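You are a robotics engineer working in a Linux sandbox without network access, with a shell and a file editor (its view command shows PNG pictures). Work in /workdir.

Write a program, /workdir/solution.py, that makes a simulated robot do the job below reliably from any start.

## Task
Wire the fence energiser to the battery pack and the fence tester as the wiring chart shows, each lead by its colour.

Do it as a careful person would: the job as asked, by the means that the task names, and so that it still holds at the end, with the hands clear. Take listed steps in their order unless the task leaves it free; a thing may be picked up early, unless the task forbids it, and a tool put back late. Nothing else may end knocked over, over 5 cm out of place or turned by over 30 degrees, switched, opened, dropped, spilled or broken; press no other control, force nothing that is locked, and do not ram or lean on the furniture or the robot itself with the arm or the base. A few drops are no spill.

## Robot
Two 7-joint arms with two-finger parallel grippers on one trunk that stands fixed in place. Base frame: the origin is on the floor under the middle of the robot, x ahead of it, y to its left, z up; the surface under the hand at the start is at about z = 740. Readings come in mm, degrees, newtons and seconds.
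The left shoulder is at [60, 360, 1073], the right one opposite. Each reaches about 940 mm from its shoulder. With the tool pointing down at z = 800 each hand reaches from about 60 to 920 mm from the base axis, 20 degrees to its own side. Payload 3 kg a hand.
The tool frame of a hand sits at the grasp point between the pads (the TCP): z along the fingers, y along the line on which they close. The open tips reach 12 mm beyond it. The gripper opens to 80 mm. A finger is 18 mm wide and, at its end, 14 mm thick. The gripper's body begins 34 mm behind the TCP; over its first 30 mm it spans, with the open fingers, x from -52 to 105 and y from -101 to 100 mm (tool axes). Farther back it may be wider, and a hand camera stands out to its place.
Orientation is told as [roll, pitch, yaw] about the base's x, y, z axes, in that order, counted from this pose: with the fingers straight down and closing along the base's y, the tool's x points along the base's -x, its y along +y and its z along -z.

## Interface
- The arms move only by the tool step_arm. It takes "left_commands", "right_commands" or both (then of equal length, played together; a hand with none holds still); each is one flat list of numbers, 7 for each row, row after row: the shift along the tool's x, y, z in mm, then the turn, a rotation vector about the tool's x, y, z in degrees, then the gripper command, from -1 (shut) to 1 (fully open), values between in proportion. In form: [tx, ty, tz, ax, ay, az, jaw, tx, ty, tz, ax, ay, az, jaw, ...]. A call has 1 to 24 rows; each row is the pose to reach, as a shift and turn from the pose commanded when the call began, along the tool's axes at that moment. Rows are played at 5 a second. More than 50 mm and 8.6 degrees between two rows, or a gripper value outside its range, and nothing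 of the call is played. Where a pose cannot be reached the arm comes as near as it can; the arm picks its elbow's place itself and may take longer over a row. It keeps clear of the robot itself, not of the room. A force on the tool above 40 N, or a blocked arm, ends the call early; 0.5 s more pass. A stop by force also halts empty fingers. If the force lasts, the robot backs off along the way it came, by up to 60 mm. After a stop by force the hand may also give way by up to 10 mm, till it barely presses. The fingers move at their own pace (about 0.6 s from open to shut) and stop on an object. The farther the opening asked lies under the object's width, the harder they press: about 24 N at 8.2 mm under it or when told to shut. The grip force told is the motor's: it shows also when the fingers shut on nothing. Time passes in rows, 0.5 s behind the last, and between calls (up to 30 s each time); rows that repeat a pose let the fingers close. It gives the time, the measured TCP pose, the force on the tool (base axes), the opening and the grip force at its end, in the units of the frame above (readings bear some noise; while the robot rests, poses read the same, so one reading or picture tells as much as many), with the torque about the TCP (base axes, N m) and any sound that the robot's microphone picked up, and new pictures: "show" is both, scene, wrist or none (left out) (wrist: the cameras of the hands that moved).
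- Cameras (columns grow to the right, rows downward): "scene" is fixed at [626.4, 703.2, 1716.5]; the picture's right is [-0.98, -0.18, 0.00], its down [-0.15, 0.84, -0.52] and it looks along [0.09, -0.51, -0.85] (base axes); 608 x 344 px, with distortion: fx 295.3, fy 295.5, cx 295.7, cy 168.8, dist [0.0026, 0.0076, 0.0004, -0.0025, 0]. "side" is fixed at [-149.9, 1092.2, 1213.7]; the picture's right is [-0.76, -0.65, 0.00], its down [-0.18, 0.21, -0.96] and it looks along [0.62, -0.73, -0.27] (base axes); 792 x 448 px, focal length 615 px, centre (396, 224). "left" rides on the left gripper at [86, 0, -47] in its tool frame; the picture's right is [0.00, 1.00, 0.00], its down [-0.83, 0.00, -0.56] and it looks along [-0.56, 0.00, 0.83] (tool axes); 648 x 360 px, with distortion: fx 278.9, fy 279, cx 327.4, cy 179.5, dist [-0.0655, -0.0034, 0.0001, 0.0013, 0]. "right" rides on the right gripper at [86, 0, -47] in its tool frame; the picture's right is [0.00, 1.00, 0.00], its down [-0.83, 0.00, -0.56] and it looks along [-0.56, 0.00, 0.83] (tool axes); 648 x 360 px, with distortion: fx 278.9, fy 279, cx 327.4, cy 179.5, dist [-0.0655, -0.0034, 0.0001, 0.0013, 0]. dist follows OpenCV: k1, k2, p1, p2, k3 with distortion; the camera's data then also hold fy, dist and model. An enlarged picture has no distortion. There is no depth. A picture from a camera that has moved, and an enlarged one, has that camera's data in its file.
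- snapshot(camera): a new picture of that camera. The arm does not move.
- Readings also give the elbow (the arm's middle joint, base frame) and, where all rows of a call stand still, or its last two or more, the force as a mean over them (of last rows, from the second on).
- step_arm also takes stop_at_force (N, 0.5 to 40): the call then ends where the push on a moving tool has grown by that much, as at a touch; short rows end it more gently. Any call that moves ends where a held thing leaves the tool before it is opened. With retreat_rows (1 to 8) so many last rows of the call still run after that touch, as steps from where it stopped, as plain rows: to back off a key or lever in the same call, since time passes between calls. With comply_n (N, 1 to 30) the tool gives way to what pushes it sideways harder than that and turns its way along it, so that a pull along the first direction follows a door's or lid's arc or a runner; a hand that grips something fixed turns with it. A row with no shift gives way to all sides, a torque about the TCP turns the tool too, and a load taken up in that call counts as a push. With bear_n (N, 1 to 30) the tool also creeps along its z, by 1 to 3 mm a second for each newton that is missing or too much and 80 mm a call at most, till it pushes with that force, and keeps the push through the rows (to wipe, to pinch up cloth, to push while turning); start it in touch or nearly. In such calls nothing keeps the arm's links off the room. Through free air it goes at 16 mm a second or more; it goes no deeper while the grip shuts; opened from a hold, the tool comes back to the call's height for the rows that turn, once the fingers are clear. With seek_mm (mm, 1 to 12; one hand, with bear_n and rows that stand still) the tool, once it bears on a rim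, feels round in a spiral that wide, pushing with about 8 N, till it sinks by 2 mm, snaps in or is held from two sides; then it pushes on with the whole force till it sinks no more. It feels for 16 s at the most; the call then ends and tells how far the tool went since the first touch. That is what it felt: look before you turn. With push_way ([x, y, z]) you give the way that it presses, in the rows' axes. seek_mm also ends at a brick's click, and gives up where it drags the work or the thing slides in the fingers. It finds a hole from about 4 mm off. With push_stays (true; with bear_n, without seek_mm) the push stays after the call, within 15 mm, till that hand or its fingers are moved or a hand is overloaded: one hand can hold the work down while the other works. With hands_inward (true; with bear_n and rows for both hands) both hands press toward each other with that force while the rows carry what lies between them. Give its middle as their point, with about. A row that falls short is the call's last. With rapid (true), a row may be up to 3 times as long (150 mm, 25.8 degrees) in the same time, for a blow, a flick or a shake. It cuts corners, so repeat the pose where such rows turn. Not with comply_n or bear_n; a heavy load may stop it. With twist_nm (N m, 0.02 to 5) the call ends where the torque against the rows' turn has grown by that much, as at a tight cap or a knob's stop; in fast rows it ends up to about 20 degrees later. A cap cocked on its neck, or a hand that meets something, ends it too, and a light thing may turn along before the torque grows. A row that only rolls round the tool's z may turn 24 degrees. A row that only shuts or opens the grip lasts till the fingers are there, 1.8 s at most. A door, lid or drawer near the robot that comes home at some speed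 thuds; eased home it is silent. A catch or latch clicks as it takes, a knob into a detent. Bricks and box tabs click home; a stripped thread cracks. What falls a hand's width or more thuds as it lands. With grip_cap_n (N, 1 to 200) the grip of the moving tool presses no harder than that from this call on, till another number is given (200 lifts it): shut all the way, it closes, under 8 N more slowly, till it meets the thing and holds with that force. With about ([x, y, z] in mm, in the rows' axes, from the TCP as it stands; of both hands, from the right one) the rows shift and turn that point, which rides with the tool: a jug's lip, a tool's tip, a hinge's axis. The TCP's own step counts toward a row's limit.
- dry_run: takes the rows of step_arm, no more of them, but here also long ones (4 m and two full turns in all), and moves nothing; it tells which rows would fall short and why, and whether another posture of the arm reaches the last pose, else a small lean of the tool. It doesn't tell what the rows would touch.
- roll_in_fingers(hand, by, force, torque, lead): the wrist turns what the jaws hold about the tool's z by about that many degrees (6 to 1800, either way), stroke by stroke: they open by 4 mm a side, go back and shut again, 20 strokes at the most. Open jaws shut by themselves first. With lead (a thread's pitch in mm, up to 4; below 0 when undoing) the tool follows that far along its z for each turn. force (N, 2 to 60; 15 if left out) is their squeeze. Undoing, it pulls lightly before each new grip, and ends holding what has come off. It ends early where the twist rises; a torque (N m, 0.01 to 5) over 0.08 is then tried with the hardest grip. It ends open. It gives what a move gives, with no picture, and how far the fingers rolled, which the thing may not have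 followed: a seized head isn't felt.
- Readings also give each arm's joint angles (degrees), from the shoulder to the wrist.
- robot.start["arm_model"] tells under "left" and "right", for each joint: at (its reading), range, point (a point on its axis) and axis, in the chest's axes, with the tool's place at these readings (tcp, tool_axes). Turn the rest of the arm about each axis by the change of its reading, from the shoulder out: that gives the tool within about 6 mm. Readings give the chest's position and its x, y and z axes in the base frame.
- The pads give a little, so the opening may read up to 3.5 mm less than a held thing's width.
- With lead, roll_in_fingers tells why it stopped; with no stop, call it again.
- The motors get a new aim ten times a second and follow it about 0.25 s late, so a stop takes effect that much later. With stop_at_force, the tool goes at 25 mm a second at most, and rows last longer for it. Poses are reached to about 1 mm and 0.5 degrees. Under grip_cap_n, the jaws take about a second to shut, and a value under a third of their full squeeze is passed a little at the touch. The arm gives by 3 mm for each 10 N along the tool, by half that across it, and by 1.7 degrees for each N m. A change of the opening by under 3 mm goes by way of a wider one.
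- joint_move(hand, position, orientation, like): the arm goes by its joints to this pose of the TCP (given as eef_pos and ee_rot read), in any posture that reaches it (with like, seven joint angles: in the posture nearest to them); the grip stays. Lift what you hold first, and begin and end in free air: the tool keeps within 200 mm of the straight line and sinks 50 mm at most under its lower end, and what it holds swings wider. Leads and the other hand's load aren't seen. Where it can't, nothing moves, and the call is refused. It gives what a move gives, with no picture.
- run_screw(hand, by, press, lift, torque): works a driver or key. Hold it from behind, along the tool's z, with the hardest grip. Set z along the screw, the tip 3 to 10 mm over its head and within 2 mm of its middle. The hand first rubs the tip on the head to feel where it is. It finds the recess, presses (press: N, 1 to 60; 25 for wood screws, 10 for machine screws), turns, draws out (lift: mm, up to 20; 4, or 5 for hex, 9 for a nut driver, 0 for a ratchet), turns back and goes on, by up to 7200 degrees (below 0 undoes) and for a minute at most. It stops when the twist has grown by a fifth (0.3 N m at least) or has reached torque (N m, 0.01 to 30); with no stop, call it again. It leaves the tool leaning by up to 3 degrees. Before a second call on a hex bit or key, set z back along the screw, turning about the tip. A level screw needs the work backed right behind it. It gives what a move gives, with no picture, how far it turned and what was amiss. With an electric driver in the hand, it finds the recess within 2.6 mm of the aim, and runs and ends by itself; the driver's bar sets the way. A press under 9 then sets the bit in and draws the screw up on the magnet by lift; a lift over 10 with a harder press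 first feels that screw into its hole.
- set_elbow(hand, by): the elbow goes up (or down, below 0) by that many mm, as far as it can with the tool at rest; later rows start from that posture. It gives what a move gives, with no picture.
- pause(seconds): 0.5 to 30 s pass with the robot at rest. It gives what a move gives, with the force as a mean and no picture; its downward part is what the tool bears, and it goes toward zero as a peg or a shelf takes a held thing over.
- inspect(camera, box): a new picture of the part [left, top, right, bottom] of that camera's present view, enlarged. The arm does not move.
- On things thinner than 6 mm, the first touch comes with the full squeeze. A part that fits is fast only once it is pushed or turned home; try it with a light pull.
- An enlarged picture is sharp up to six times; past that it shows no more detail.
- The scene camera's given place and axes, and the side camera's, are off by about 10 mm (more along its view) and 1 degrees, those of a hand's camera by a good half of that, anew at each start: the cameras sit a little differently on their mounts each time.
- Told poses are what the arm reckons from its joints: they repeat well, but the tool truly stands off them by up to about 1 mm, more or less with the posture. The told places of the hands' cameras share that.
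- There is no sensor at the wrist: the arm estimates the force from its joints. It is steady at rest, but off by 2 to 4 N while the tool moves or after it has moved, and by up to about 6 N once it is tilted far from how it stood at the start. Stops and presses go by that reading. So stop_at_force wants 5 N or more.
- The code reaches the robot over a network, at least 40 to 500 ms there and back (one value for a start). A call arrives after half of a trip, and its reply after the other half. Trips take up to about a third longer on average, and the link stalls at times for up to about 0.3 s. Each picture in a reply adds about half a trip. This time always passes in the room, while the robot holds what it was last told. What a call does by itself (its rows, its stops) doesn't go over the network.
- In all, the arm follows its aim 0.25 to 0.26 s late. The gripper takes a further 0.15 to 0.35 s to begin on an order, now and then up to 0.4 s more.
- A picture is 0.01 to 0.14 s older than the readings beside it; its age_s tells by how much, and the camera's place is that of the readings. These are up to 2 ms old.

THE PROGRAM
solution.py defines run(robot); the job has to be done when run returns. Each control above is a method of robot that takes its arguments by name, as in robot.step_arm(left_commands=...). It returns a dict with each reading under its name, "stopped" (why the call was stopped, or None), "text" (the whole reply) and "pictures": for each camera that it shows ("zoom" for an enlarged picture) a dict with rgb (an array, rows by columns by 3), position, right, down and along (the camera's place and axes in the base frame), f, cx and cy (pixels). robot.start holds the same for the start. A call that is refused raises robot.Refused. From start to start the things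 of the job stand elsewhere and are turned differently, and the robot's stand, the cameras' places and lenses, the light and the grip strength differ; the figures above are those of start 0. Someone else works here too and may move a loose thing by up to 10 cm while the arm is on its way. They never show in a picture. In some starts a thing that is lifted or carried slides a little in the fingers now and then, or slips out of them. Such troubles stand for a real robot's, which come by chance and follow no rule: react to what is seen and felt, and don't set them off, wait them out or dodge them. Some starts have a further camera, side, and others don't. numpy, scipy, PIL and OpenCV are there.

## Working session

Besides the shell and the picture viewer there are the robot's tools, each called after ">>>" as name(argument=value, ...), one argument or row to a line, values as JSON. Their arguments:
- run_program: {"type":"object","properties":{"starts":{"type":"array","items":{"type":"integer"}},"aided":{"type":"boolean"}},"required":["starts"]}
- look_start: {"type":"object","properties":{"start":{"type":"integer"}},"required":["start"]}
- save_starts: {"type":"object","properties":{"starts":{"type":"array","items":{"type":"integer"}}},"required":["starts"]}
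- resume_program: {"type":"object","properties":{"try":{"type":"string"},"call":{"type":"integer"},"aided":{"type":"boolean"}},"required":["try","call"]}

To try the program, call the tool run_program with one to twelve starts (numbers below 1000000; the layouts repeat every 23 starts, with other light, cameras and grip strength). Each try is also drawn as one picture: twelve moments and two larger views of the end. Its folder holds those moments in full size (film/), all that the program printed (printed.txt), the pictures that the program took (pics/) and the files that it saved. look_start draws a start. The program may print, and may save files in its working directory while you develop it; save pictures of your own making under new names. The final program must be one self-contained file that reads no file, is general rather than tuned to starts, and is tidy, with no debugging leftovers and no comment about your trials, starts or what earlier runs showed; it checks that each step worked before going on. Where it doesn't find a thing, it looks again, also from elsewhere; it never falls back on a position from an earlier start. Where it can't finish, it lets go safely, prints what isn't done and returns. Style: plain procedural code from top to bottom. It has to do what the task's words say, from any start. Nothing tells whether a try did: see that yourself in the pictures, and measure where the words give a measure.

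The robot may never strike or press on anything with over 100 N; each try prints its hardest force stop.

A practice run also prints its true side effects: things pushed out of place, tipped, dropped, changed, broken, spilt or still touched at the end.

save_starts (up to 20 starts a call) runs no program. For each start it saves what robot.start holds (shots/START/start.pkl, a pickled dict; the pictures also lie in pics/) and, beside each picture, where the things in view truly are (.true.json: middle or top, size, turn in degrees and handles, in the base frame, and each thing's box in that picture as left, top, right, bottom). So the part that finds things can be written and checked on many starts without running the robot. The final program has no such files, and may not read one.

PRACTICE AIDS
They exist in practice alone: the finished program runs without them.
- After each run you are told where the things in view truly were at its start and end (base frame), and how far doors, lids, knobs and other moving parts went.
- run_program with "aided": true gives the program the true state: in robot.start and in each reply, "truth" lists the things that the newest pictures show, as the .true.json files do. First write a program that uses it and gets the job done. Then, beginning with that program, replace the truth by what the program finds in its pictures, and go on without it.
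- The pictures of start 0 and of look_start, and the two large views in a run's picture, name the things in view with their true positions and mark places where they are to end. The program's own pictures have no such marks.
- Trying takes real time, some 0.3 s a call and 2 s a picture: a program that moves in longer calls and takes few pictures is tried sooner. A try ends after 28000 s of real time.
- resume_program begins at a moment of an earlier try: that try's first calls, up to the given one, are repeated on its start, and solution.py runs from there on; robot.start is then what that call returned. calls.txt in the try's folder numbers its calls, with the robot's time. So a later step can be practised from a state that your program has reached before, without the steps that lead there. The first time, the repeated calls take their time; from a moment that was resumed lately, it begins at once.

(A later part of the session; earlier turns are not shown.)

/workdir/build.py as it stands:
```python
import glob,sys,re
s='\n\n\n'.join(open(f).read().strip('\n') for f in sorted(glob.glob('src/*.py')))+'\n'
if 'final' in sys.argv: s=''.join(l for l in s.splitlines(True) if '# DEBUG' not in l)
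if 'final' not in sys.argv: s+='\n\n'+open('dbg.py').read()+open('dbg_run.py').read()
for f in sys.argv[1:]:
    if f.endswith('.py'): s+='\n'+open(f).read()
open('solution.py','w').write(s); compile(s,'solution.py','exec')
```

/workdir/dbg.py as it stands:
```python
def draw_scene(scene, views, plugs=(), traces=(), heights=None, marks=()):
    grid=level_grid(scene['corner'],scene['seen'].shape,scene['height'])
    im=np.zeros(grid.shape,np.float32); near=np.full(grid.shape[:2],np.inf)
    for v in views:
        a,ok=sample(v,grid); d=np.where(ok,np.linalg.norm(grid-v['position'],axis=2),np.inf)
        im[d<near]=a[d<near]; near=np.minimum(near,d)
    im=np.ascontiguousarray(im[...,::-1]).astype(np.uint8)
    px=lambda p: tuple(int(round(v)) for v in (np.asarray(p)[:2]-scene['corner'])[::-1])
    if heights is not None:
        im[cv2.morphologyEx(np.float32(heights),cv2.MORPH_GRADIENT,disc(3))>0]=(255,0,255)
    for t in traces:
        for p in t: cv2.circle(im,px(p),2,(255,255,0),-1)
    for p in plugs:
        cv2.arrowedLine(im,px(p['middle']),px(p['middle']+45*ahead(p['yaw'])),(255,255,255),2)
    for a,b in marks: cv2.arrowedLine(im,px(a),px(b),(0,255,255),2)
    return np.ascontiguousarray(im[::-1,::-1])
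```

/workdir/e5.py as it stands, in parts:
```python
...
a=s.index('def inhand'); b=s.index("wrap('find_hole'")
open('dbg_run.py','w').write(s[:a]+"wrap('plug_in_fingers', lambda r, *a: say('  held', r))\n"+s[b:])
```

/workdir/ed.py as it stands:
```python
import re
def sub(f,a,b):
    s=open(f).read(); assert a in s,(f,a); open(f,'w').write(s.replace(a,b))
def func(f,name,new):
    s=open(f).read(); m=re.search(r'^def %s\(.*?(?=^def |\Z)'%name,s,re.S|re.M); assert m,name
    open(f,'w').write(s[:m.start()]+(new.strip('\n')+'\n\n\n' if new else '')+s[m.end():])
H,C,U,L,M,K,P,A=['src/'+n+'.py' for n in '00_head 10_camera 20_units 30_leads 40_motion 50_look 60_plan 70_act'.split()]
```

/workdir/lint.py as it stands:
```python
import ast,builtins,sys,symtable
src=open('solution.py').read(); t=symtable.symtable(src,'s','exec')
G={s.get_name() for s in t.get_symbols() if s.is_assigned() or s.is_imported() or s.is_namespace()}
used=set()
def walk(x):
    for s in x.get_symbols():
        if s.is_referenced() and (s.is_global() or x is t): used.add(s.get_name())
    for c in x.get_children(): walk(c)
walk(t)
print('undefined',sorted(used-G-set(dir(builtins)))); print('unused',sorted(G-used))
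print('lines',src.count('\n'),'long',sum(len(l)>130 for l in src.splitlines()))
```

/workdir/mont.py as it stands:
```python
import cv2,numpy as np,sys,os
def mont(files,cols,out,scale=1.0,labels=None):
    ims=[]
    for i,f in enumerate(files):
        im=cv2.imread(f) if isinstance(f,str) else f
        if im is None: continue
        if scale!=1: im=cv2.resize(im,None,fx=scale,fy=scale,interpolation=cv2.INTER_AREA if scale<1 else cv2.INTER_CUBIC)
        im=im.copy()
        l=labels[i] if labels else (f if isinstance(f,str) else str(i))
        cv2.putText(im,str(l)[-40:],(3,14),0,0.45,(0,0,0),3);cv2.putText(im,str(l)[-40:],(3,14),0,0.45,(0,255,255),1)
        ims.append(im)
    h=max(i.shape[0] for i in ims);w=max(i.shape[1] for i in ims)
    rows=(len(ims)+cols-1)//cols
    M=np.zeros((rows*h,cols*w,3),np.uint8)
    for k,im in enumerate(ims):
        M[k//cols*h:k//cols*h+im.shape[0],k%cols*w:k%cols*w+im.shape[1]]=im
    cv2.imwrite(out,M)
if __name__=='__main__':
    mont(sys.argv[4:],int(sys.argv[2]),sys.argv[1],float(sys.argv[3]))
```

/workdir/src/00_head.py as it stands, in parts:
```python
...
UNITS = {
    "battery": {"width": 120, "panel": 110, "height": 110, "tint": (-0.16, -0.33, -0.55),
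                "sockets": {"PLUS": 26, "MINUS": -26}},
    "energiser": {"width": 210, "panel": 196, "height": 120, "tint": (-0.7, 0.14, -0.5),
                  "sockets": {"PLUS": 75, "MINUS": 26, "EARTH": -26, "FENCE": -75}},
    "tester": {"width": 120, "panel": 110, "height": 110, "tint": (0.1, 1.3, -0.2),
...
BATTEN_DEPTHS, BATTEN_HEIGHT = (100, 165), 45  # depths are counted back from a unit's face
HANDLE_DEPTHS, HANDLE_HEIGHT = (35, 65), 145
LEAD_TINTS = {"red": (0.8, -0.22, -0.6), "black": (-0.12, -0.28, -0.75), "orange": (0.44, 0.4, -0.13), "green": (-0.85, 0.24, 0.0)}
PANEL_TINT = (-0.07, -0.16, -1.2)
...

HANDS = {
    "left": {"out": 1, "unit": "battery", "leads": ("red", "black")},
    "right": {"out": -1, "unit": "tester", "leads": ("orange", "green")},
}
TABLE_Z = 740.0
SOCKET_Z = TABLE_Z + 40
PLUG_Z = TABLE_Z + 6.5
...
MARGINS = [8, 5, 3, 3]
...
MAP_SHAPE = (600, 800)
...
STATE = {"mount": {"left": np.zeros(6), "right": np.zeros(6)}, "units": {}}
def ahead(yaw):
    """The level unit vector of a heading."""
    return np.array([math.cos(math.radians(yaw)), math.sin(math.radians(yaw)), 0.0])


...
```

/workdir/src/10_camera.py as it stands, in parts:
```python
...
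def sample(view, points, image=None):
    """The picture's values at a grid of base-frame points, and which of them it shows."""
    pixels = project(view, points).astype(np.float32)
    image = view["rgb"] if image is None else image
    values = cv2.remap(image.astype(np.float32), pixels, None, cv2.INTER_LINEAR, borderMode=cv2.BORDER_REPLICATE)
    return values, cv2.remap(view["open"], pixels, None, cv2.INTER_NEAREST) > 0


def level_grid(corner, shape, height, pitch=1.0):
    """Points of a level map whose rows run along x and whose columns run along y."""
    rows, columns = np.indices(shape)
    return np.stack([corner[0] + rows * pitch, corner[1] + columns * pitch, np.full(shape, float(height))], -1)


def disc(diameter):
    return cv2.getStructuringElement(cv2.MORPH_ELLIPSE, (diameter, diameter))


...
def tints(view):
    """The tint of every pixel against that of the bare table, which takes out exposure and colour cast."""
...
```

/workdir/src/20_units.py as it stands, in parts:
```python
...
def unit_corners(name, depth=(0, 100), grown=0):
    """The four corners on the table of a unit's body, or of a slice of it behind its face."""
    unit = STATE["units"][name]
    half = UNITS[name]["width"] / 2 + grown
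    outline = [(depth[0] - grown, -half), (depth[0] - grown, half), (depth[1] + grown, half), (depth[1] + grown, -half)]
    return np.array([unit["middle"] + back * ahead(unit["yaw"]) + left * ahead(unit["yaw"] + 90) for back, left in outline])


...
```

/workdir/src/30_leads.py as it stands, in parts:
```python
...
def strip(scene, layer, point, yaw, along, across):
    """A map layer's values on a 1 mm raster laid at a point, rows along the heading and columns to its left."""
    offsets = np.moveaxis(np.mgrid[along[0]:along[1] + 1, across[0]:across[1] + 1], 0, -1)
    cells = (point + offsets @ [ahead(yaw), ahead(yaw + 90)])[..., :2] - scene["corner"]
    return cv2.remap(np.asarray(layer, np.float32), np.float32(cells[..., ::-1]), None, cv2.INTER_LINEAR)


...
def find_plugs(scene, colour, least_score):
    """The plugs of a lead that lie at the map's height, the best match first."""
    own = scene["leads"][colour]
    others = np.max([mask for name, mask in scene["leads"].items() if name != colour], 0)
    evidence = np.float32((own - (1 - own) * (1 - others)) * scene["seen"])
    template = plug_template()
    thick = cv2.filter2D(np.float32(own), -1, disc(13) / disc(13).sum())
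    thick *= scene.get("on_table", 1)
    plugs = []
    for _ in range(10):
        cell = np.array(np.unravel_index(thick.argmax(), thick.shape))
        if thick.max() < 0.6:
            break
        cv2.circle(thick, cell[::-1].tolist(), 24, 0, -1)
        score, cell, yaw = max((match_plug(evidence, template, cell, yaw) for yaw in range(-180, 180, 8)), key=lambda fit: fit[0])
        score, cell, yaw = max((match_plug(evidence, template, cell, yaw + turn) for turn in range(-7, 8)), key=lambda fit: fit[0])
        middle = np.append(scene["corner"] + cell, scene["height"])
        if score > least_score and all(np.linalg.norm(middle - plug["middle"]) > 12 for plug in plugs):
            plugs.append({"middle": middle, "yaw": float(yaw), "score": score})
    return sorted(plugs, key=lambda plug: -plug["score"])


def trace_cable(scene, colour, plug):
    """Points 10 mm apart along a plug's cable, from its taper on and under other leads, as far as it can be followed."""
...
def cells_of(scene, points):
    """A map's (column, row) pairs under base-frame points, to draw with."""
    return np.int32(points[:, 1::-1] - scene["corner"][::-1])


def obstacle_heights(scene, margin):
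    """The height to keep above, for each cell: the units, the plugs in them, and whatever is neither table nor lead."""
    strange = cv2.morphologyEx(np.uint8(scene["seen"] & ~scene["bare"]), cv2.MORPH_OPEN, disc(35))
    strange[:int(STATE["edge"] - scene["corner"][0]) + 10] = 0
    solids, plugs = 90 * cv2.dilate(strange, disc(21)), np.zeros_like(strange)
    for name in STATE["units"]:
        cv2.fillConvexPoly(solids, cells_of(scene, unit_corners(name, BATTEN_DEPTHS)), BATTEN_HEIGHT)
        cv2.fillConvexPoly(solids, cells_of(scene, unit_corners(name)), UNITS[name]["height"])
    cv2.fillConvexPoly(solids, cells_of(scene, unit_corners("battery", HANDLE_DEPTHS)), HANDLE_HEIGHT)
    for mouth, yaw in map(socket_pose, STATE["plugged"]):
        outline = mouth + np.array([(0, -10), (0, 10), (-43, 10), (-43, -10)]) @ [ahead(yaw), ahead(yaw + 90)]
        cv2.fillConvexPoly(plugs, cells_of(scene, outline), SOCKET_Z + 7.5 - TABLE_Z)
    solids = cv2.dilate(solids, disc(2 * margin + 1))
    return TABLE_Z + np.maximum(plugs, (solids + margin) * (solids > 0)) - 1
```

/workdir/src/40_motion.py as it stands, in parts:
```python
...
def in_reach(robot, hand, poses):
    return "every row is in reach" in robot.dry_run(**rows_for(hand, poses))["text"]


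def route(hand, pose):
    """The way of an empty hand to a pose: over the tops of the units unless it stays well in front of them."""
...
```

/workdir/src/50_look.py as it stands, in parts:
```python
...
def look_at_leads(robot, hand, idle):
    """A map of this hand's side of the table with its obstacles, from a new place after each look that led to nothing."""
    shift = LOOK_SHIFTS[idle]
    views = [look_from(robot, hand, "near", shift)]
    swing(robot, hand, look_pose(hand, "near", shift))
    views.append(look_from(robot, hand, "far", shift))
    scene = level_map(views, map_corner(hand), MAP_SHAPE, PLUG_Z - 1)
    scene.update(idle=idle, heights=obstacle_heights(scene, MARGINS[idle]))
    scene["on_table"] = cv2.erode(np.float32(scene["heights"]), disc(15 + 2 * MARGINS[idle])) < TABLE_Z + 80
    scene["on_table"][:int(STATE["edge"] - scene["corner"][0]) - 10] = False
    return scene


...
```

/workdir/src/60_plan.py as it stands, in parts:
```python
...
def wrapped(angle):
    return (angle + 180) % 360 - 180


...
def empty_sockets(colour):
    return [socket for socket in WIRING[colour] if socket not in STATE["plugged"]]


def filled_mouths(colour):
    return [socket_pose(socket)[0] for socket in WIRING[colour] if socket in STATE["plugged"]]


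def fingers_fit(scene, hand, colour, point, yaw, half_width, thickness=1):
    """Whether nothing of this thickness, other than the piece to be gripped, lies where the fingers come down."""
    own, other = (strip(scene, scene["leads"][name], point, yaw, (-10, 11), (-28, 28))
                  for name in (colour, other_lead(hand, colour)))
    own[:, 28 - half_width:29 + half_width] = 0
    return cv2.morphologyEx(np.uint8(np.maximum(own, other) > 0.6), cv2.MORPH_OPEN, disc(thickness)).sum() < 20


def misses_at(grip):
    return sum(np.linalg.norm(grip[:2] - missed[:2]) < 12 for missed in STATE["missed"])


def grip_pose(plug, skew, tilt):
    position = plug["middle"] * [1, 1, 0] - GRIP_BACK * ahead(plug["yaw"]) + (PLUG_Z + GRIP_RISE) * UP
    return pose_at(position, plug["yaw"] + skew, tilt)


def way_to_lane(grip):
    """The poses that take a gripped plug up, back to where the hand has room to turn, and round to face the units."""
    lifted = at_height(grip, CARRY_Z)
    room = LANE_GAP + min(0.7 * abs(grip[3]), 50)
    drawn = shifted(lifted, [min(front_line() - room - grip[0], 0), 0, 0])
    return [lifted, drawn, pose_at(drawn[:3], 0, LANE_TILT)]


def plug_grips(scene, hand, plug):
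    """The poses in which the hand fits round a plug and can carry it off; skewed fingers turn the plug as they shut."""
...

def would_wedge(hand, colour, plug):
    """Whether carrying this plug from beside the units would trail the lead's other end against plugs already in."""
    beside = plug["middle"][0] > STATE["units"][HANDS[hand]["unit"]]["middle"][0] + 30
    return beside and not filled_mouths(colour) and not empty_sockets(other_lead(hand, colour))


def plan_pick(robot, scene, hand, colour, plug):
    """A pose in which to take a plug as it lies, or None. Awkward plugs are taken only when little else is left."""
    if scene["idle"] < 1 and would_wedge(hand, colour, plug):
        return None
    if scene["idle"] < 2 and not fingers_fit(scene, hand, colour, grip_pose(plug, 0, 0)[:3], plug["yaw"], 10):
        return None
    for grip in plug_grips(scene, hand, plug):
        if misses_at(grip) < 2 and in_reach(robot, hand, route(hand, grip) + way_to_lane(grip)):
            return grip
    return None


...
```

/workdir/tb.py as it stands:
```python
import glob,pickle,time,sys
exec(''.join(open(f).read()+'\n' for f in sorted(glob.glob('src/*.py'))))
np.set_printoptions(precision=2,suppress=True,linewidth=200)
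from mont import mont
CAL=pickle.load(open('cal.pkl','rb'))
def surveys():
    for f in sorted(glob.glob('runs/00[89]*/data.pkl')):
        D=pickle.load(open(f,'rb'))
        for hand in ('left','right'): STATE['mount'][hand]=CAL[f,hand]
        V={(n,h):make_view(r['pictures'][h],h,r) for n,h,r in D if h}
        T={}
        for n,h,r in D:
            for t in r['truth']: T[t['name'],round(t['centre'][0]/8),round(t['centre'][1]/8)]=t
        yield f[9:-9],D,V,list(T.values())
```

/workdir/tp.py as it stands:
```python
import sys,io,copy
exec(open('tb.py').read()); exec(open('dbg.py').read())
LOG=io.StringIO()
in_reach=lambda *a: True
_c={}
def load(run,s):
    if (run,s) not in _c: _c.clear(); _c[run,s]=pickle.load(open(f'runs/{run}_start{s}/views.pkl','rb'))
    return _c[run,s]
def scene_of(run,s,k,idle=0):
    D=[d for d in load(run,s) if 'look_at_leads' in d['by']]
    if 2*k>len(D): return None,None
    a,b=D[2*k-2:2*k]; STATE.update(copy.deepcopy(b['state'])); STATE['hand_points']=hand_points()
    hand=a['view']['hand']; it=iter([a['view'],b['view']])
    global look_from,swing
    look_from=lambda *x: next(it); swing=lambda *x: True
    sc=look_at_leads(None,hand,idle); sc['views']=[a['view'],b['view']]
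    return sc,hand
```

View /workdir/v/a.png

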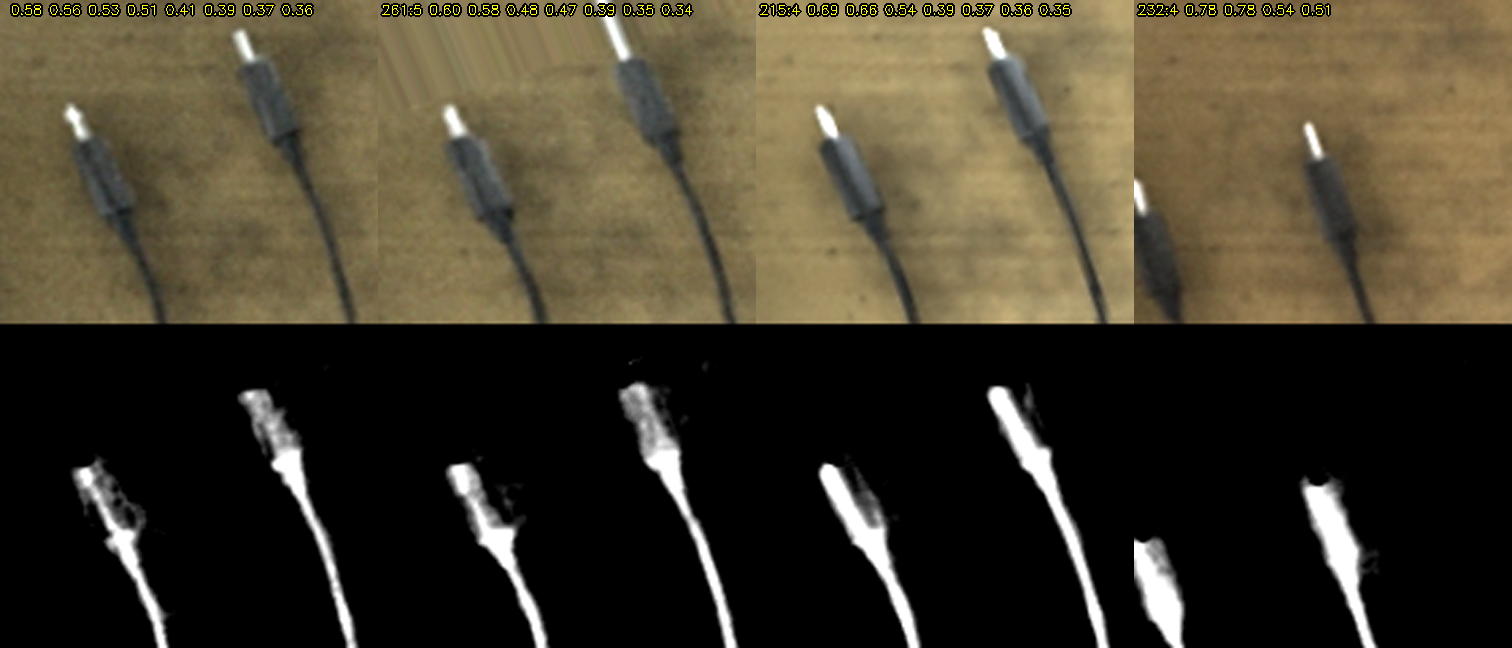

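```bash
cd /workdir && nproc && cat > t16.py <<'EOF'
exec(open('tp.py').read())
import glob,re
for run,s,k,idle in [('016',261,4,0),('016',261,5,1),('014',215,4,0),('015',232,4,0),('015',231,4,0),('016',256,1,0),('015',243,4,0)]:
    sc,hand=scene_of(run,s,k,idle)
    grid=level_grid(sc['corner'],MAP_SHAPE,PLUG_Z-1)
    im,_=sample(sc['views'][1],grid,tints(sc['views'][1]))
    im[...,2]-=cv2.medianBlur(np.clip(128+50*im[...,2],0,255).astype(np.uint8),51)/50-128/50
    for p in find_plugs(sc,'black',0.3)[:4]:
        v=np.array([strip(sc,im[...,c],p['middle'],p['yaw'],(-12,12),(-6,6)).mean(0)[::3] for c in range(3)]).T
        print(s,k,np.round(p['middle'][:2]),round(p['yaw']),round(float(p['score']),2),np.round(v.astype(float),2).tolist())
EOF
python t16.py
```

```text
2
261 4 [743. 762.] -92 0.58 [[-0.16, -0.32, -0.28], [-0.16, -0.33, -0.38], [-0.16, -0.32, -0.35], [-0.16, -0.32, -0.41], [-0.16, -0.33, -0.27]]
261 4 [920. 498.] 24 0.56 [[-0.09, -0.2, -0.15], [-0.17, -0.31, -0.24], [-0.16, -0.32, -0.29], [-0.14, -0.32, -0.2], [-0.09, -0.22, -0.14]]
261 4 [840. 297.] 84 0.53 [[0.05, -0.01, -0.99], [0.02, -0.05, -1.3], [-0.0, -0.03, -1.24], [0.02, -0.04, -1.2], [0.01, -0.02, -1.15]]
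261 4 [892. 560.] 25 0.51 [[-0.09, -0.22, -0.12], [-0.15, -0.32, -0.16], [-0.16, -0.33, -0.3], [-0.15, -0.33, -0.19], [-0.11, -0.25, -0.09]]
261 5 [892. 562.] 28 0.6 [[-0.14, -0.29, -0.02], [-0.16, -0.33, -0.21], [-0.17, -0.33, -0.35], [-0.14, -0.32, -0.29], [-0.09, -0.19, -0.13]]
261 5 [920. 498.] 24 0.58 [[-0.09, -0.18, -0.19], [-0.17, -0.31, -0.3], [-0.16, -0.33, -0.28], [-0.16, -0.32, -0.25], [-0.1, -0.26, -0.15]]
261 5 [841. 317.] 84 0.48 [[0.05, -0.02, -0.97], [0.01, -0.03, -0.91], [-0.01, -0.01, -0.92], [-0.0, -0.02, -0.93], [-0.05, -0.11, -0.74]]
261 5 [843. 214.] -82 0.47 [[-0.24, -0.23, -0.85], [-0.09, -0.2, -1.91], [-0.02, -0.1, -1.78], [0.02, -0.07, -1.28], [0.05, 0.01, -0.99]]
215 4 [921. 501.] 25 0.69 [[-0.11, -0.26, -0.08], [-0.16, -0.35, -0.15], [-0.16, -0.34, -0.48], [-0.15, -0.33, -0.49], [-0.07, -0.17, -0.24]]
215 4 [892. 563.] 28 0.66 [[-0.12, -0.27, -0.15], [-0.16, -0.35, -0.13], [-0.16, -0.33, -0.46], [-0.15, -0.32, -0.54], [-0.08, -0.17, -0.25]]
215 4 [742. 768.] -88 0.54 [[-0.16, -0.33, -0.3], [-0.16, -0.33, -0.33], [-0.16, -0.32, -0.37], [-0.16, -0.32, -0.39], [-0.15, -0.32, -0.27]]
215 4 [845. 200.] -75 0.39 [[-0.27, -0.14, -1.32], [-0.13, -0.13, -1.81], [-0.02, -0.15, -1.78], [-0.01, -0.1, -1.31], [0.05, -0.02, -0.61]]
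232 4 [885. 526.] 17 0.78 [[-0.07, -0.18, -0.25], [-0.15, -0.32, -0.41], [-0.17, -0.32, -0.47], [-0.16, -0.32, -0.48], [-0.11, -0.25, -0.22]]
232 4 [864. 591.] 19 0.78 [[-0.1, -0.21, -0.27], [-0.16, -0.3, -0.36], [-0.16, -0.31, -0.44], [-0.16, -0.31, -0.5], [-0.1, -0.22, -0.25]]
232 4 [742. 765.] -92 0.54 [[-0.16, -0.33, -0.28], [-0.16, -0.33, -0.32], [-0.16, -0.33, -0.39], [-0.15, -0.33, -0.36], [-0.16, -0.32, -0.26]]
232 4 [843. 327.] 95 0.51 [[0.06, 0.0, -0.51], [0.01, -0.06, -1.2], [-0.04, -0.16, -1.29], [-0.13, -0.29, -0.12], [-0.15, -0.31, 0.14]]
231 4 [817. 540.] -34 0.83 [[-0.03, -0.13, -0.41], [-0.12, -0.31, -0.74], [-0.15, -0.35, -0.66], [-0.15, -0.37, -0.69], [-0.09, -0.25, -0.36]]
231 4 [854. 597.] -32 0.81 [[-0.06, -0.17, -0.62], [-0.15, -0.31, -0.77], [-0.17, -0.33, -0.63], [-0.16, -0.35, -0.72], [-0.08, -0.23, -0.44]]
231 4 [743. 816.] -87 0.54 [[-0.16, -0.33, -0.27], [-0.16, -0.33, -0.31], [-0.15, -0.33, -0.37], [-0.16, -0.33, -0.39], [-0.16, -0.33, -0.25]]
231 4 [774. 781.] -179 0.42 [[-0.16, -0.31, -0.15], [-0.19, -0.35, -0.58], [-0.21, -0.38, -0.45], [-0.19, -0.38, -0.2], [-0.2, -0.38, -0.13]]
256 1 [708. 548.] -24 0.7 [[-0.02, -0.06, -0.38], [-0.09, -0.24, -0.84], [-0.16, -0.35, -0.73], [-0.15, -0.35, -0.49], [-0.11, -0.29, -0.07]]
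256 1 [682. 486.] -24 0.68 [[-0.03, -0.1, -0.37], [-0.12, -0.3, -0.77], [-0.17, -0.35, -0.7], [-0.15, -0.34, -0.32], [-0.09, -0.25, -0.06]]
256 1 [744. 767.] -93 0.56 [[-0.16, -0.33, -0.29], [-0.16, -0.34, -0.35], [-0.16, -0.33, -0.38], [-0.16, -0.33, -0.39], [-0.16, -0.33, -0.24]]
256 1 [776. 732.] -3 0.4 [[-0.22, -0.39, -0.07], [-0.21, -0.39, -0.16], [-0.21, -0.39, -0.41], [-0.2, -0.35, -0.57], [-0.16, -0.32, -0.11]]
243 4 [831. 580.] -4 0.82 [[-0.07, -0.16, -0.46], [-0.15, -0.32, -0.63], [-0.16, -0.33, -0.54], [-0.16, -0.32, -0.58], [-0.1, -0.27, -0.29]]
243 4 [826. 512.] -5 0.8 [[-0.04, -0.08, -0.44], [-0.14, -0.31, -0.66], [-0.16, -0.36, -0.58], [-0.14, -0.35, -0.49], [-0.1, -0.25, -0.18]]
243 4 [743. 765.] -92 0.58 [[-0.17, -0.33, -0.28], [-0.16, -0.33, -0.35], [-0.17, -0.33, -0.36], [-0.17, -0.33, -0.37], [-0.16, -0.33, -0.24]]
243 4 [775. 729.] -181 0.41 [[-0.16, -0.31, -0.16], [-0.21, -0.35, -0.58], [-0.22, -0.38, -0.5], [-0.21, -0.38, -0.22], [-0.23, -0.38, -0.12]]
```

```bash
cd /workdir && python - <<'EOF'
import cv2
from mont import mont
ims=[cv2.imread(f) for f in ['runs/016_start261/map_04.jpg','runs/015_start231/map_04.jpg']]
mont(ims,2,'v/a.png',0.9,['261:4','231:4'])
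EOF
```

```text
(no output)
```

View /workdir/v/a.png

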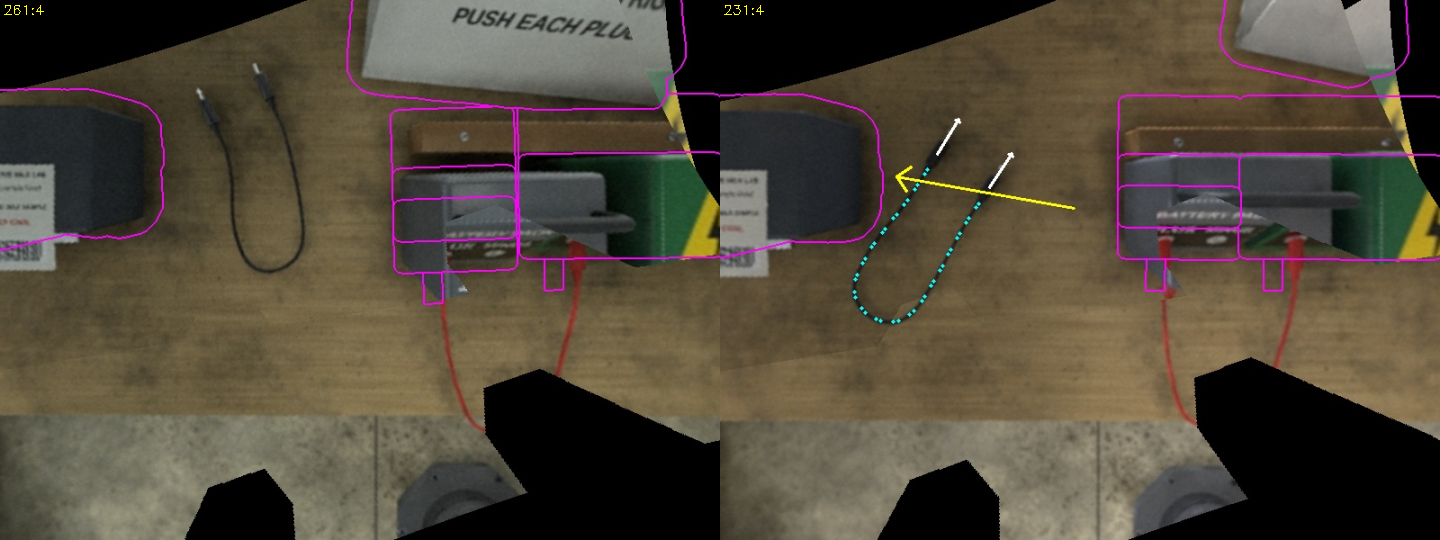

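```bash
cd /workdir && cat > t17.py <<'EOF'
exec(open('tp.py').read())
import glob,re
T=[(-0.12,-0.28,-0.75),(-0.13,-0.29,-0.6),(-0.14,-0.3,-0.5)]
R=[]
fs=sorted(glob.glob('runs/01[4-6]_start*/log.txt'))[int(sys.argv[1])::2]
for f in fs:
    run,s=f[5:8],int(f[14:-8])
    for l in open(f):
        if ' MAP ' not in l or ' left' not in l: continue
        k=int(l.split()[2])
        real=[(float(m[1]),float(m[2]),float(m[3])) for m in re.finditer(r'black \[ *([\d.]+) +(-?[\d.]+) *\] (-?\d+)',l)]
        if s==261 and k<=5: real=[(920,498,24),(892,562,27)]
        for i,t in enumerate(T):
            LEAD_TINTS['black']=t
            sc,hand=scene_of(run,s,k,0)
            if sc is None or hand!='left': continue
            for p in find_plugs(sc,'black',0.35):
                if any(np.linalg.norm(p['middle']-m)<55 for m in filled_mouths('black')): continue
                d=[(np.hypot(*(p['middle'][:2]-r[:2])),abs(wrapped(p['yaw']-r[2]))) for r in real]+[(99,99)]
                R.append((i,s,k,*np.round(p['middle'][:2]),p['yaw'],round(float(p['score']),2),*min(d),strip(sc,sc['bare'],p['middle'],p['yaw'],(-12,12),(-3,3)).mean(),len(trace_cable(sc,'black',p))))
np.save(f'v/R{sys.argv[1]}.npy',np.array(R,float))
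EOF
(timeout 560 python t17.py 0 & timeout 560 python t17.py 1; wait); python - <<'EOF'
import numpy as np
np.set_printoptions(suppress=True,precision=2,linewidth=200)
R=np.vstack([np.load(f'/workdir/v/R{i}.npy') for i in (0,1)])
for i in range(3):
    r=R[R[:,0]==i]; t=r[r[:,7]<8]; f=r[r[:,7]>=8]
    print('tint',i,'real',len(t),np.percentile(t[:,6],[0,1,5,50]),'bare',np.percentile(t[:,9],[50,99,100]),'dev',np.percentile(t[:,7],[50,99]),np.percentile(t[:,8],[50,99]))
    print(' false',len(f),np.percentile(f[:,6],[50,90,99,100]))
    g=f[f[:,9]<0.5]; print(g[np.argsort(-g[:,6])][:12,[1,2,3,4,5,6,9,10]])
EOF
```

```text
tint 0 real 267 [0.51 0.53 0.66 0.8 ] bare [0.   0.1  0.39] dev [0.04 1.2 ] [0.   1.34]
 false 553 [0.46 0.56 0.64 0.67]
[[221.     3.   841.   301.    94.     0.67   0.    16.  ]
 [221.    10.   842.   299.    93.     0.67   0.    16.  ]
 [221.     8.   842.   298.    93.     0.65   0.    16.  ]
 [221.     1.   841.   298.    94.     0.65   0.    16.  ]
 [221.     6.   841.   298.    94.     0.65   0.    15.  ]
 [221.     2.   841.   298.    94.     0.64   0.    16.  ]
 [221.     4.   842.   297.    93.     0.64   0.    16.  ]
 [221.     9.   841.   299.    94.     0.64   0.    16.  ]
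 [221.     5.   841.   299.    95.     0.63   0.    15.  ]
 [221.     7.   842.   298.    93.     0.63   0.    16.  ]
 [240.     2.   709.   414.    13.     0.59   0.    39.  ]
 [240.     1.   710.   414.    13.     0.57   0.    39.  ]]
tint 1 real 268 [0.62 0.67 0.7  0.81] bare [0.   0.05 0.37] dev [0.35 1.76] [0. 3.]
 false 681 [0.5  0.58 0.63 0.66]
[[221.     6.   841.   297.    94.     0.66   0.    15.  ]
 [221.     8.   841.   296.    93.     0.65   0.    16.  ]
 [221.    10.   841.   298.    93.     0.65   0.    15.  ]
 [221.     3.   841.   300.    94.     0.65   0.    16.  ]
 [221.     1.   841.   297.    94.     0.64   0.    16.  ]
 [221.     4.   841.   296.    93.     0.63   0.    15.  ]
 [221.     2.   840.   297.    95.     0.63   0.    15.  ]
 [221.     7.   841.   297.    93.     0.63   0.    16.  ]
 [221.     9.   841.   298.    93.     0.62   0.    16.  ]
 [221.     5.   840.   298.    97.     0.62   0.    15.  ]
 [240.     2.   709.   414.    13.     0.62   0.    39.  ]
 [261.     8.   756.   740.   -95.     0.61   0.06   3.  ]]
tint 2 real 268 [0.62 0.66 0.71 0.81] bare [0.   0.01 0.31] dev [0.69 1.94] [0. 3.]
 false 748 [0.48 0.55 0.61 0.66]
[[221.     6.   840.   296.    94.     0.66   0.    15.  ]
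 [221.     7.   841.   295.    93.     0.63   0.    15.  ]
 [221.     2.   839.   295.    96.     0.63   0.    15.  ]
 [240.     2.   709.   414.    14.     0.62   0.    39.  ]
 [221.     1.   840.   295.    94.     0.62   0.    16.  ]
 [221.     8.   841.   295.    94.     0.62   0.    15.  ]
 [221.     5.   840.   295.    96.     0.61   0.    15.  ]
 [221.    10.   840.   296.    94.     0.61   0.    15.  ]
 [221.     4.   841.   293.    92.     0.61   0.    15.  ]
 [221.     3.   840.   299.    96.     0.6    0.    16.  ]
 [221.     9.   839.   297.    99.     0.6    0.    15.  ]
 [214.     4.   683.   307.     9.     0.6    0.    39.  ]]
```

```bash
cd /workdir && cat > e8.py <<'EOF'
from ed import *
sub(H, '"black": (-0.12, -0.28, -0.75)', '"black": (-0.13, -0.29, -0.6)')
sub(H, 'HANDS = {\n', '# Of each hand\'s two leads, the one with the inner socket on the energiser is named last.\nHANDS = {\n')
func(L, "obstacle_heights", '''def mark_obstacles(scene, margin):
    """Adds to a map the heights to keep above and the places where a loose plug can lie.

    The obstacles are the units, the plugs in them, and whatever is neither table nor lead.
    """
    edge = int(STATE["edge"] - scene["corner"][0])
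    strange = cv2.morphologyEx(np.uint8(scene["seen"] & ~scene["bare"]), cv2.MORPH_OPEN, disc(35))
    strange[:edge + 10] = 0
    solids, plugs = 90 * cv2.dilate(strange, disc(21)), np.zeros_like(strange)
    for name in STATE["units"]:
        cv2.fillConvexPoly(solids, cells_of(scene, unit_corners(name, BATTEN_DEPTHS)), BATTEN_HEIGHT)
        cv2.fillConvexPoly(solids, cells_of(scene, unit_corners(name)), UNITS[name]["height"])
    cv2.fillConvexPoly(solids, cells_of(scene, unit_corners("battery", HANDLE_DEPTHS)), HANDLE_HEIGHT)
    for mouth, yaw in map(socket_pose, STATE["plugged"]):
        outline = mouth + np.array([(0, -10), (0, 10), (-43, 10), (-43, -10)]) @ [ahead(yaw), ahead(yaw + 90)]
        cv2.fillConvexPoly(plugs, cells_of(scene, outline), SOCKET_Z + 7.5 - TABLE_Z)
    scene["on_table"] = cv2.erode(solids, disc(15)) == 0
    scene["on_table"][:max(edge - 10, 0)] = False
    solids = cv2.dilate(solids, disc(2 * margin + 1))
    scene["heights"] = TABLE_Z + np.maximum(plugs, (solids + margin) * (solids > 0)) - 1
''')
sub(K, '''    scene.update(idle=idle, heights=obstacle_heights(scene, MARGINS[idle]))
    scene["on_table"] = cv2.erode(np.float32(scene["heights"]), disc(15 + 2 * MARGINS[idle])) < TABLE_Z + 80
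    scene["on_table"][:int(STATE["edge"] - scene["corner"][0]) - 10] = False
''', '''    scene["idle"] = idle
    mark_obstacles(scene, MARGINS[idle])
''')
sub(L, 'thick *= scene.get("on_table", 1)', 'thick *= scene.get("on_table", True) & ~scene["bare"]')
func(P, "would_wedge", '''def would_wedge(hand, colour, plug):
    """Whether carrying this plug from beside the units would trail its lead's other end against a plug already in."""
    outer, inner = HANDS[hand]["leads"]
    beside = plug["middle"][0] > STATE["units"][HANDS[hand]["unit"]]["middle"][0] + 30
    return beside and colour == inner and not filled_mouths(inner) and not empty_sockets(outer)
''')
func(P, "plan_pick", '''def plan_pick(robot, scene, hand, colour, plug):
    """A pose in which to take a plug as it lies, or None. An awkward one is taken only when little else is left."""
    free = fingers_fit(scene, hand, colour, grip_pose(plug, 0, 0)[:3], plug["yaw"], 10)
    if scene["idle"] > 1 or (free and not would_wedge(hand, colour, plug)):
        for grip in plug_grips(scene, hand, plug):
            if misses_at(grip) < 2 and in_reach(robot, hand, route(hand, grip) + way_to_lane(grip)):
                return grip
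    return None
''')
EOF
python e8.py && python build.py && python lint.py; grep -n "obstacle_heights" *.py src/*.py | grep -v "^e[0-9]" ; sed -i 's/^T=.*/T=[(-0.13,-0.29,-0.6)]/' t17.py; (timeout 560 python t17.py 0 & timeout 560 python t17.py 1; wait); python - <<'EOF'
import numpy as np
np.set_printoptions(suppress=True,precision=2,linewidth=200)
R=np.vstack([np.load(f'/workdir/v/R{i}.npy') for i in (0,1)])
for i in range(1):
    r=R[R[:,0]==i]; t=r[r[:,7]<8]; f=r[r[:,7]>=8]
    print('tint',i,'real',len(t),np.percentile(t[:,6],[0,1,5,50]),'bare',np.percentile(t[:,9],[50,99,100]),'dev',np.percentile(t[:,7],[50,99]),np.percentile(t[:,8],[50,99]))
    print(' false',len(f),np.percentile(f[:,6],[50,90,99,100]))
    g=f; print(g[np.argsort(-g[:,6])][:30,[1,2,3,4,5,6,9,10]])
    print('shortest real traces', np.sort(t[:,10])[:12])
EOF
```

```text
undefined []
unused ['time']
lines 1231 long 12
t3.py:20:        ims.append(draw_scene(sc,views,P,TR,obstacle_heights(sc)))
tint 0 real 268 [0.62 0.67 0.7  0.81] bare [0.   0.05 0.37] dev [0.35 1.76] [0. 3.]
 false 133 [0.44 0.53 0.65 0.66]
[[ 221.      6.    841.    297.     94.      0.66    0.     15.  ]
 [ 221.     10.    841.    298.     93.      0.65    0.     15.  ]
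 [ 221.      3.    841.    300.     94.      0.65    0.     16.  ]
 [ 221.      8.    841.    296.     94.      0.65    0.     16.  ]
 [ 221.      1.    841.    297.     94.      0.64    0.     16.  ]
 [ 221.      2.    840.    296.     94.      0.63    0.     15.  ]
 [ 221.      7.    841.    297.     94.      0.63    0.     15.  ]
 [ 221.      4.    841.    296.     93.      0.63    0.     15.  ]
 [ 221.      5.    840.    298.     97.      0.62    0.     15.  ]
 [ 240.      2.    709.    414.     13.      0.62    0.     39.  ]
 [ 240.      1.    710.    414.     13.      0.59    0.     39.  ]
 [ 214.      4.    683.    307.      9.      0.59    0.     39.  ]
 [ 252.      7.    841.    220.    -84.      0.55    0.     28.  ]
 [ 252.      5.    841.    220.    -84.      0.53    0.     10.  ]
 [ 252.      4.    841.    220.    -83.      0.53    0.     10.  ]
 [ 252.      1.    841.    220.    -84.      0.53    0.     10.  ]
 [ 252.      6.    842.    220.    -86.      0.53    0.     28.  ]
 [ 252.      3.    841.    220.    -85.      0.52    0.     10.  ]
 [ 261.      2.    840.    207.     89.      0.52    0.     16.  ]
 [ 228.      7.    840.    221.    -83.      0.52    0.     10.  ]
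 [ 228.      6.    840.    221.    -84.      0.52    0.     10.  ]
 [ 228.      3.    840.    220.    -84.      0.52    0.     10.  ]
 [ 252.      2.    841.    220.    -84.      0.52    0.     10.  ]
 [ 228.      1.    840.    221.    -84.      0.51    0.     30.  ]
 [ 228.      2.    839.    221.    -91.      0.51    0.     27.  ]
 [ 228.      4.    840.    221.    -84.      0.51    0.     10.  ]
 [ 215.      7.    711.     95.    168.      0.51    0.2     2.  ]
 [ 261.      1.    840.    209.     88.      0.51    0.     17.  ]
 [ 261.     13.    775.    728.   -180.      0.51    0.41   39.  ]
 [ 228.      9.    840.    221.    -91.      0.51    0.     29.  ]]
shortest real traces [ 5.  6.  6.  6.  8.  9. 10. 10. 11. 12. 12. 13.]
```

```bash
cd /workdir && python - <<'EOF'
from ed import *
sub(L, 'scene["on_table"] = cv2.erode(solids, disc(15)) == 0', 'scene["on_table"] = cv2.erode(cv2.dilate(solids, disc(41)), disc(55)) == 0')
EOF
python build.py; (timeout 560 python t17.py 0 & timeout 560 python t17.py 1; wait); python - <<'EOF'
import numpy as np
np.set_printoptions(suppress=True,precision=2,linewidth=200)
R=np.vstack([np.load(f'/workdir/v/R{i}.npy') for i in (0,1)])
r=R; t=r[r[:,7]<8]; f=r[r[:,7]>=8]
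print('real',len(t),np.percentile(t[:,6],[0,1,5,50]))
print(' false',len(f),np.percentile(f[:,6],[50,90,99,100]))
print(f[np.argsort(-f[:,6])][:12,[1,2,3,4,5,6,9,10]])
EOF
grep -n '.\{121,\}' src/*.py
```

```text
real 268 [0.62 0.67 0.7  0.81]
 false 56 [0.43 0.51 0.6  0.62]
[[ 240.      2.    709.    414.     13.      0.62    0.     39.  ]
 [ 214.      4.    683.    307.      9.      0.59    0.     39.  ]
 [ 240.      1.    710.    414.     13.      0.59    0.     39.  ]
 [ 226.      4.    773.    731.   -181.      0.52    0.54   39.  ]
 [ 261.     13.    775.    728.   -180.      0.51    0.41   39.  ]
 [ 215.      7.    711.     95.    168.      0.51    0.2     2.  ]
 [ 224.      3.    770.    738.   -180.      0.5     0.44   39.  ]
 [ 224.      2.    770.    738.   -179.      0.49    0.55   39.  ]
 [ 224.      4.    770.    738.   -179.      0.49    0.5    39.  ]
 [ 223.      6.    771.    729.   -180.      0.48    0.52   39.  ]
 [ 223.      2.    548.    679.     17.      0.47    0.76   29.  ]
 [ 250.      5.    760.    601.    -12.      0.47    0.64   30.  ]]
src/00_head.py:32:LEAD_TINTS = {"red": (0.8, -0.22, -0.6), "black": (-0.13, -0.29, -0.6), "orange": (0.44, 0.4, -0.13), "green": (-0.85, 0.24, 0.0)}
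src/00_head.py:77:               ((75, 108), (-13, 13), (-85, -50)), ((-45, 45), (-93, 93), (-130, -100)), ((-50, 50), (-50, 50), (-220, -130))]
src/10_camera.py:8:        "lens": np.array([[picture["f"], 0, picture["cx"] - 0.5], [0, picture.get("fy", picture["f"]), picture["cy"] - 0.5], [0, 0, 1]]),
src/10_camera.py:28:    return view["position"] + view["axes"] @ mount[:3], view["axes"] @ Rotation.from_rotvec(mount[3:], degrees=True).as_matrix()
src/10_camera.py:51:    flat = cv2.undistortPointsIter(np.asarray(pixels, float).reshape(-1, 1, 2), view["lens"], view["dist"], None, None, stop)
src/10_camera.py:88:        for row, column in itertools.product(range(edge, grid.shape[0] - edge, 10), range(edge, grid.shape[1] - edge, 10)):
src/10_camera.py:96:                shift = [i - reach + peak_offset(score[i - 1:i + 2, j]), j - reach + peak_offset(score[i, j - 1:j + 2]), 0]
src/10_camera.py:113:        gaps = [(on_level(a, at_a, TABLE_Z) - on_level(b, at_b, TABLE_Z))[:, :2].ravel() for a, at_a, b, at_b in matches]
src/20_units.py:14:    return cv2.resize(cv2.GaussianBlur(image, (0, 0), 1.0), None, fx=1 / pitch, fy=1 / pitch, interpolation=cv2.INTER_AREA)
src/20_units.py:27:    return score[best], middle + (best - reach + np.clip(peak_offset(score[best - 1:best + 2]), -1, 1)) * pitch * ahead(yaw + 90), yaw
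src/20_units.py:36:    fits = [match_face(view, coarse, 4, near + [shift, 0, 0], yaw + turn, 32) for shift in range(-120, 121, 3) for turn in range(-24, 25, 3)]
src/20_units.py:49:    return np.array([unit["middle"] + back * ahead(unit["yaw"]) + left * ahead(unit["yaw"] + 90) for back, left in outline])
src/20_units.py:56:    return unit["middle"] + UNITS[name]["sockets"][label] * ahead(unit["yaw"] + 90) + (SOCKET_Z - TABLE_Z) * UP, unit["yaw"]
src/30_leads.py:82:        score, cell, yaw = max((match_plug(evidence, template, cell, yaw) for yaw in range(-180, 180, 8)), key=lambda fit: fit[0])
src/30_leads.py:83:        score, cell, yaw = max((match_plug(evidence, template, cell, yaw + turn) for turn in range(-7, 8)), key=lambda fit: fit[0])
src/30_leads.py:91:    """Points 10 mm apart along a plug's cable, from its taper on and under other leads, as far as it can be followed."""
src/40_motion.py:63:    """Goes to a pose by the joints, into the posture with the elbow out; the hand stays where it is if that is refused."""
src/50_look.py:48:    """Brings a unit's place up to date; tells whether the view showed it. A poorer match will do where it last stood."""
src/50_look.py:68:    """A map of this hand's side of the table with its obstacles, from a new place after each look that led to nothing."""
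src/60_plan.py:107:        if end[0] < STATE["edge"] - 10 or np.linalg.norm(end - mouth) > max(0.85 * spare, np.linalg.norm(start - mouth)):
src/60_plan.py:177:    hidden = (cv2.dilate(scene["leads"][other_lead(hand, colour)], disc(9)) > 0.6) & (cv2.dilate(scene["leads"][colour], disc(3)) < 0.3)
src/60_plan.py:206:            leads.append(((not mouths, colour != STATE["last_lead"], buried, middle @ [0.5, HANDS[hand]["out"], 0]), colour, plugs))
src/70_act.py:14:    if not (travel(robot, hand, at_height(grip, TABLE_Z + 150), JAW_AJAR + 12) and move(robot, hand, [hover], stop_at_force=12)):
```

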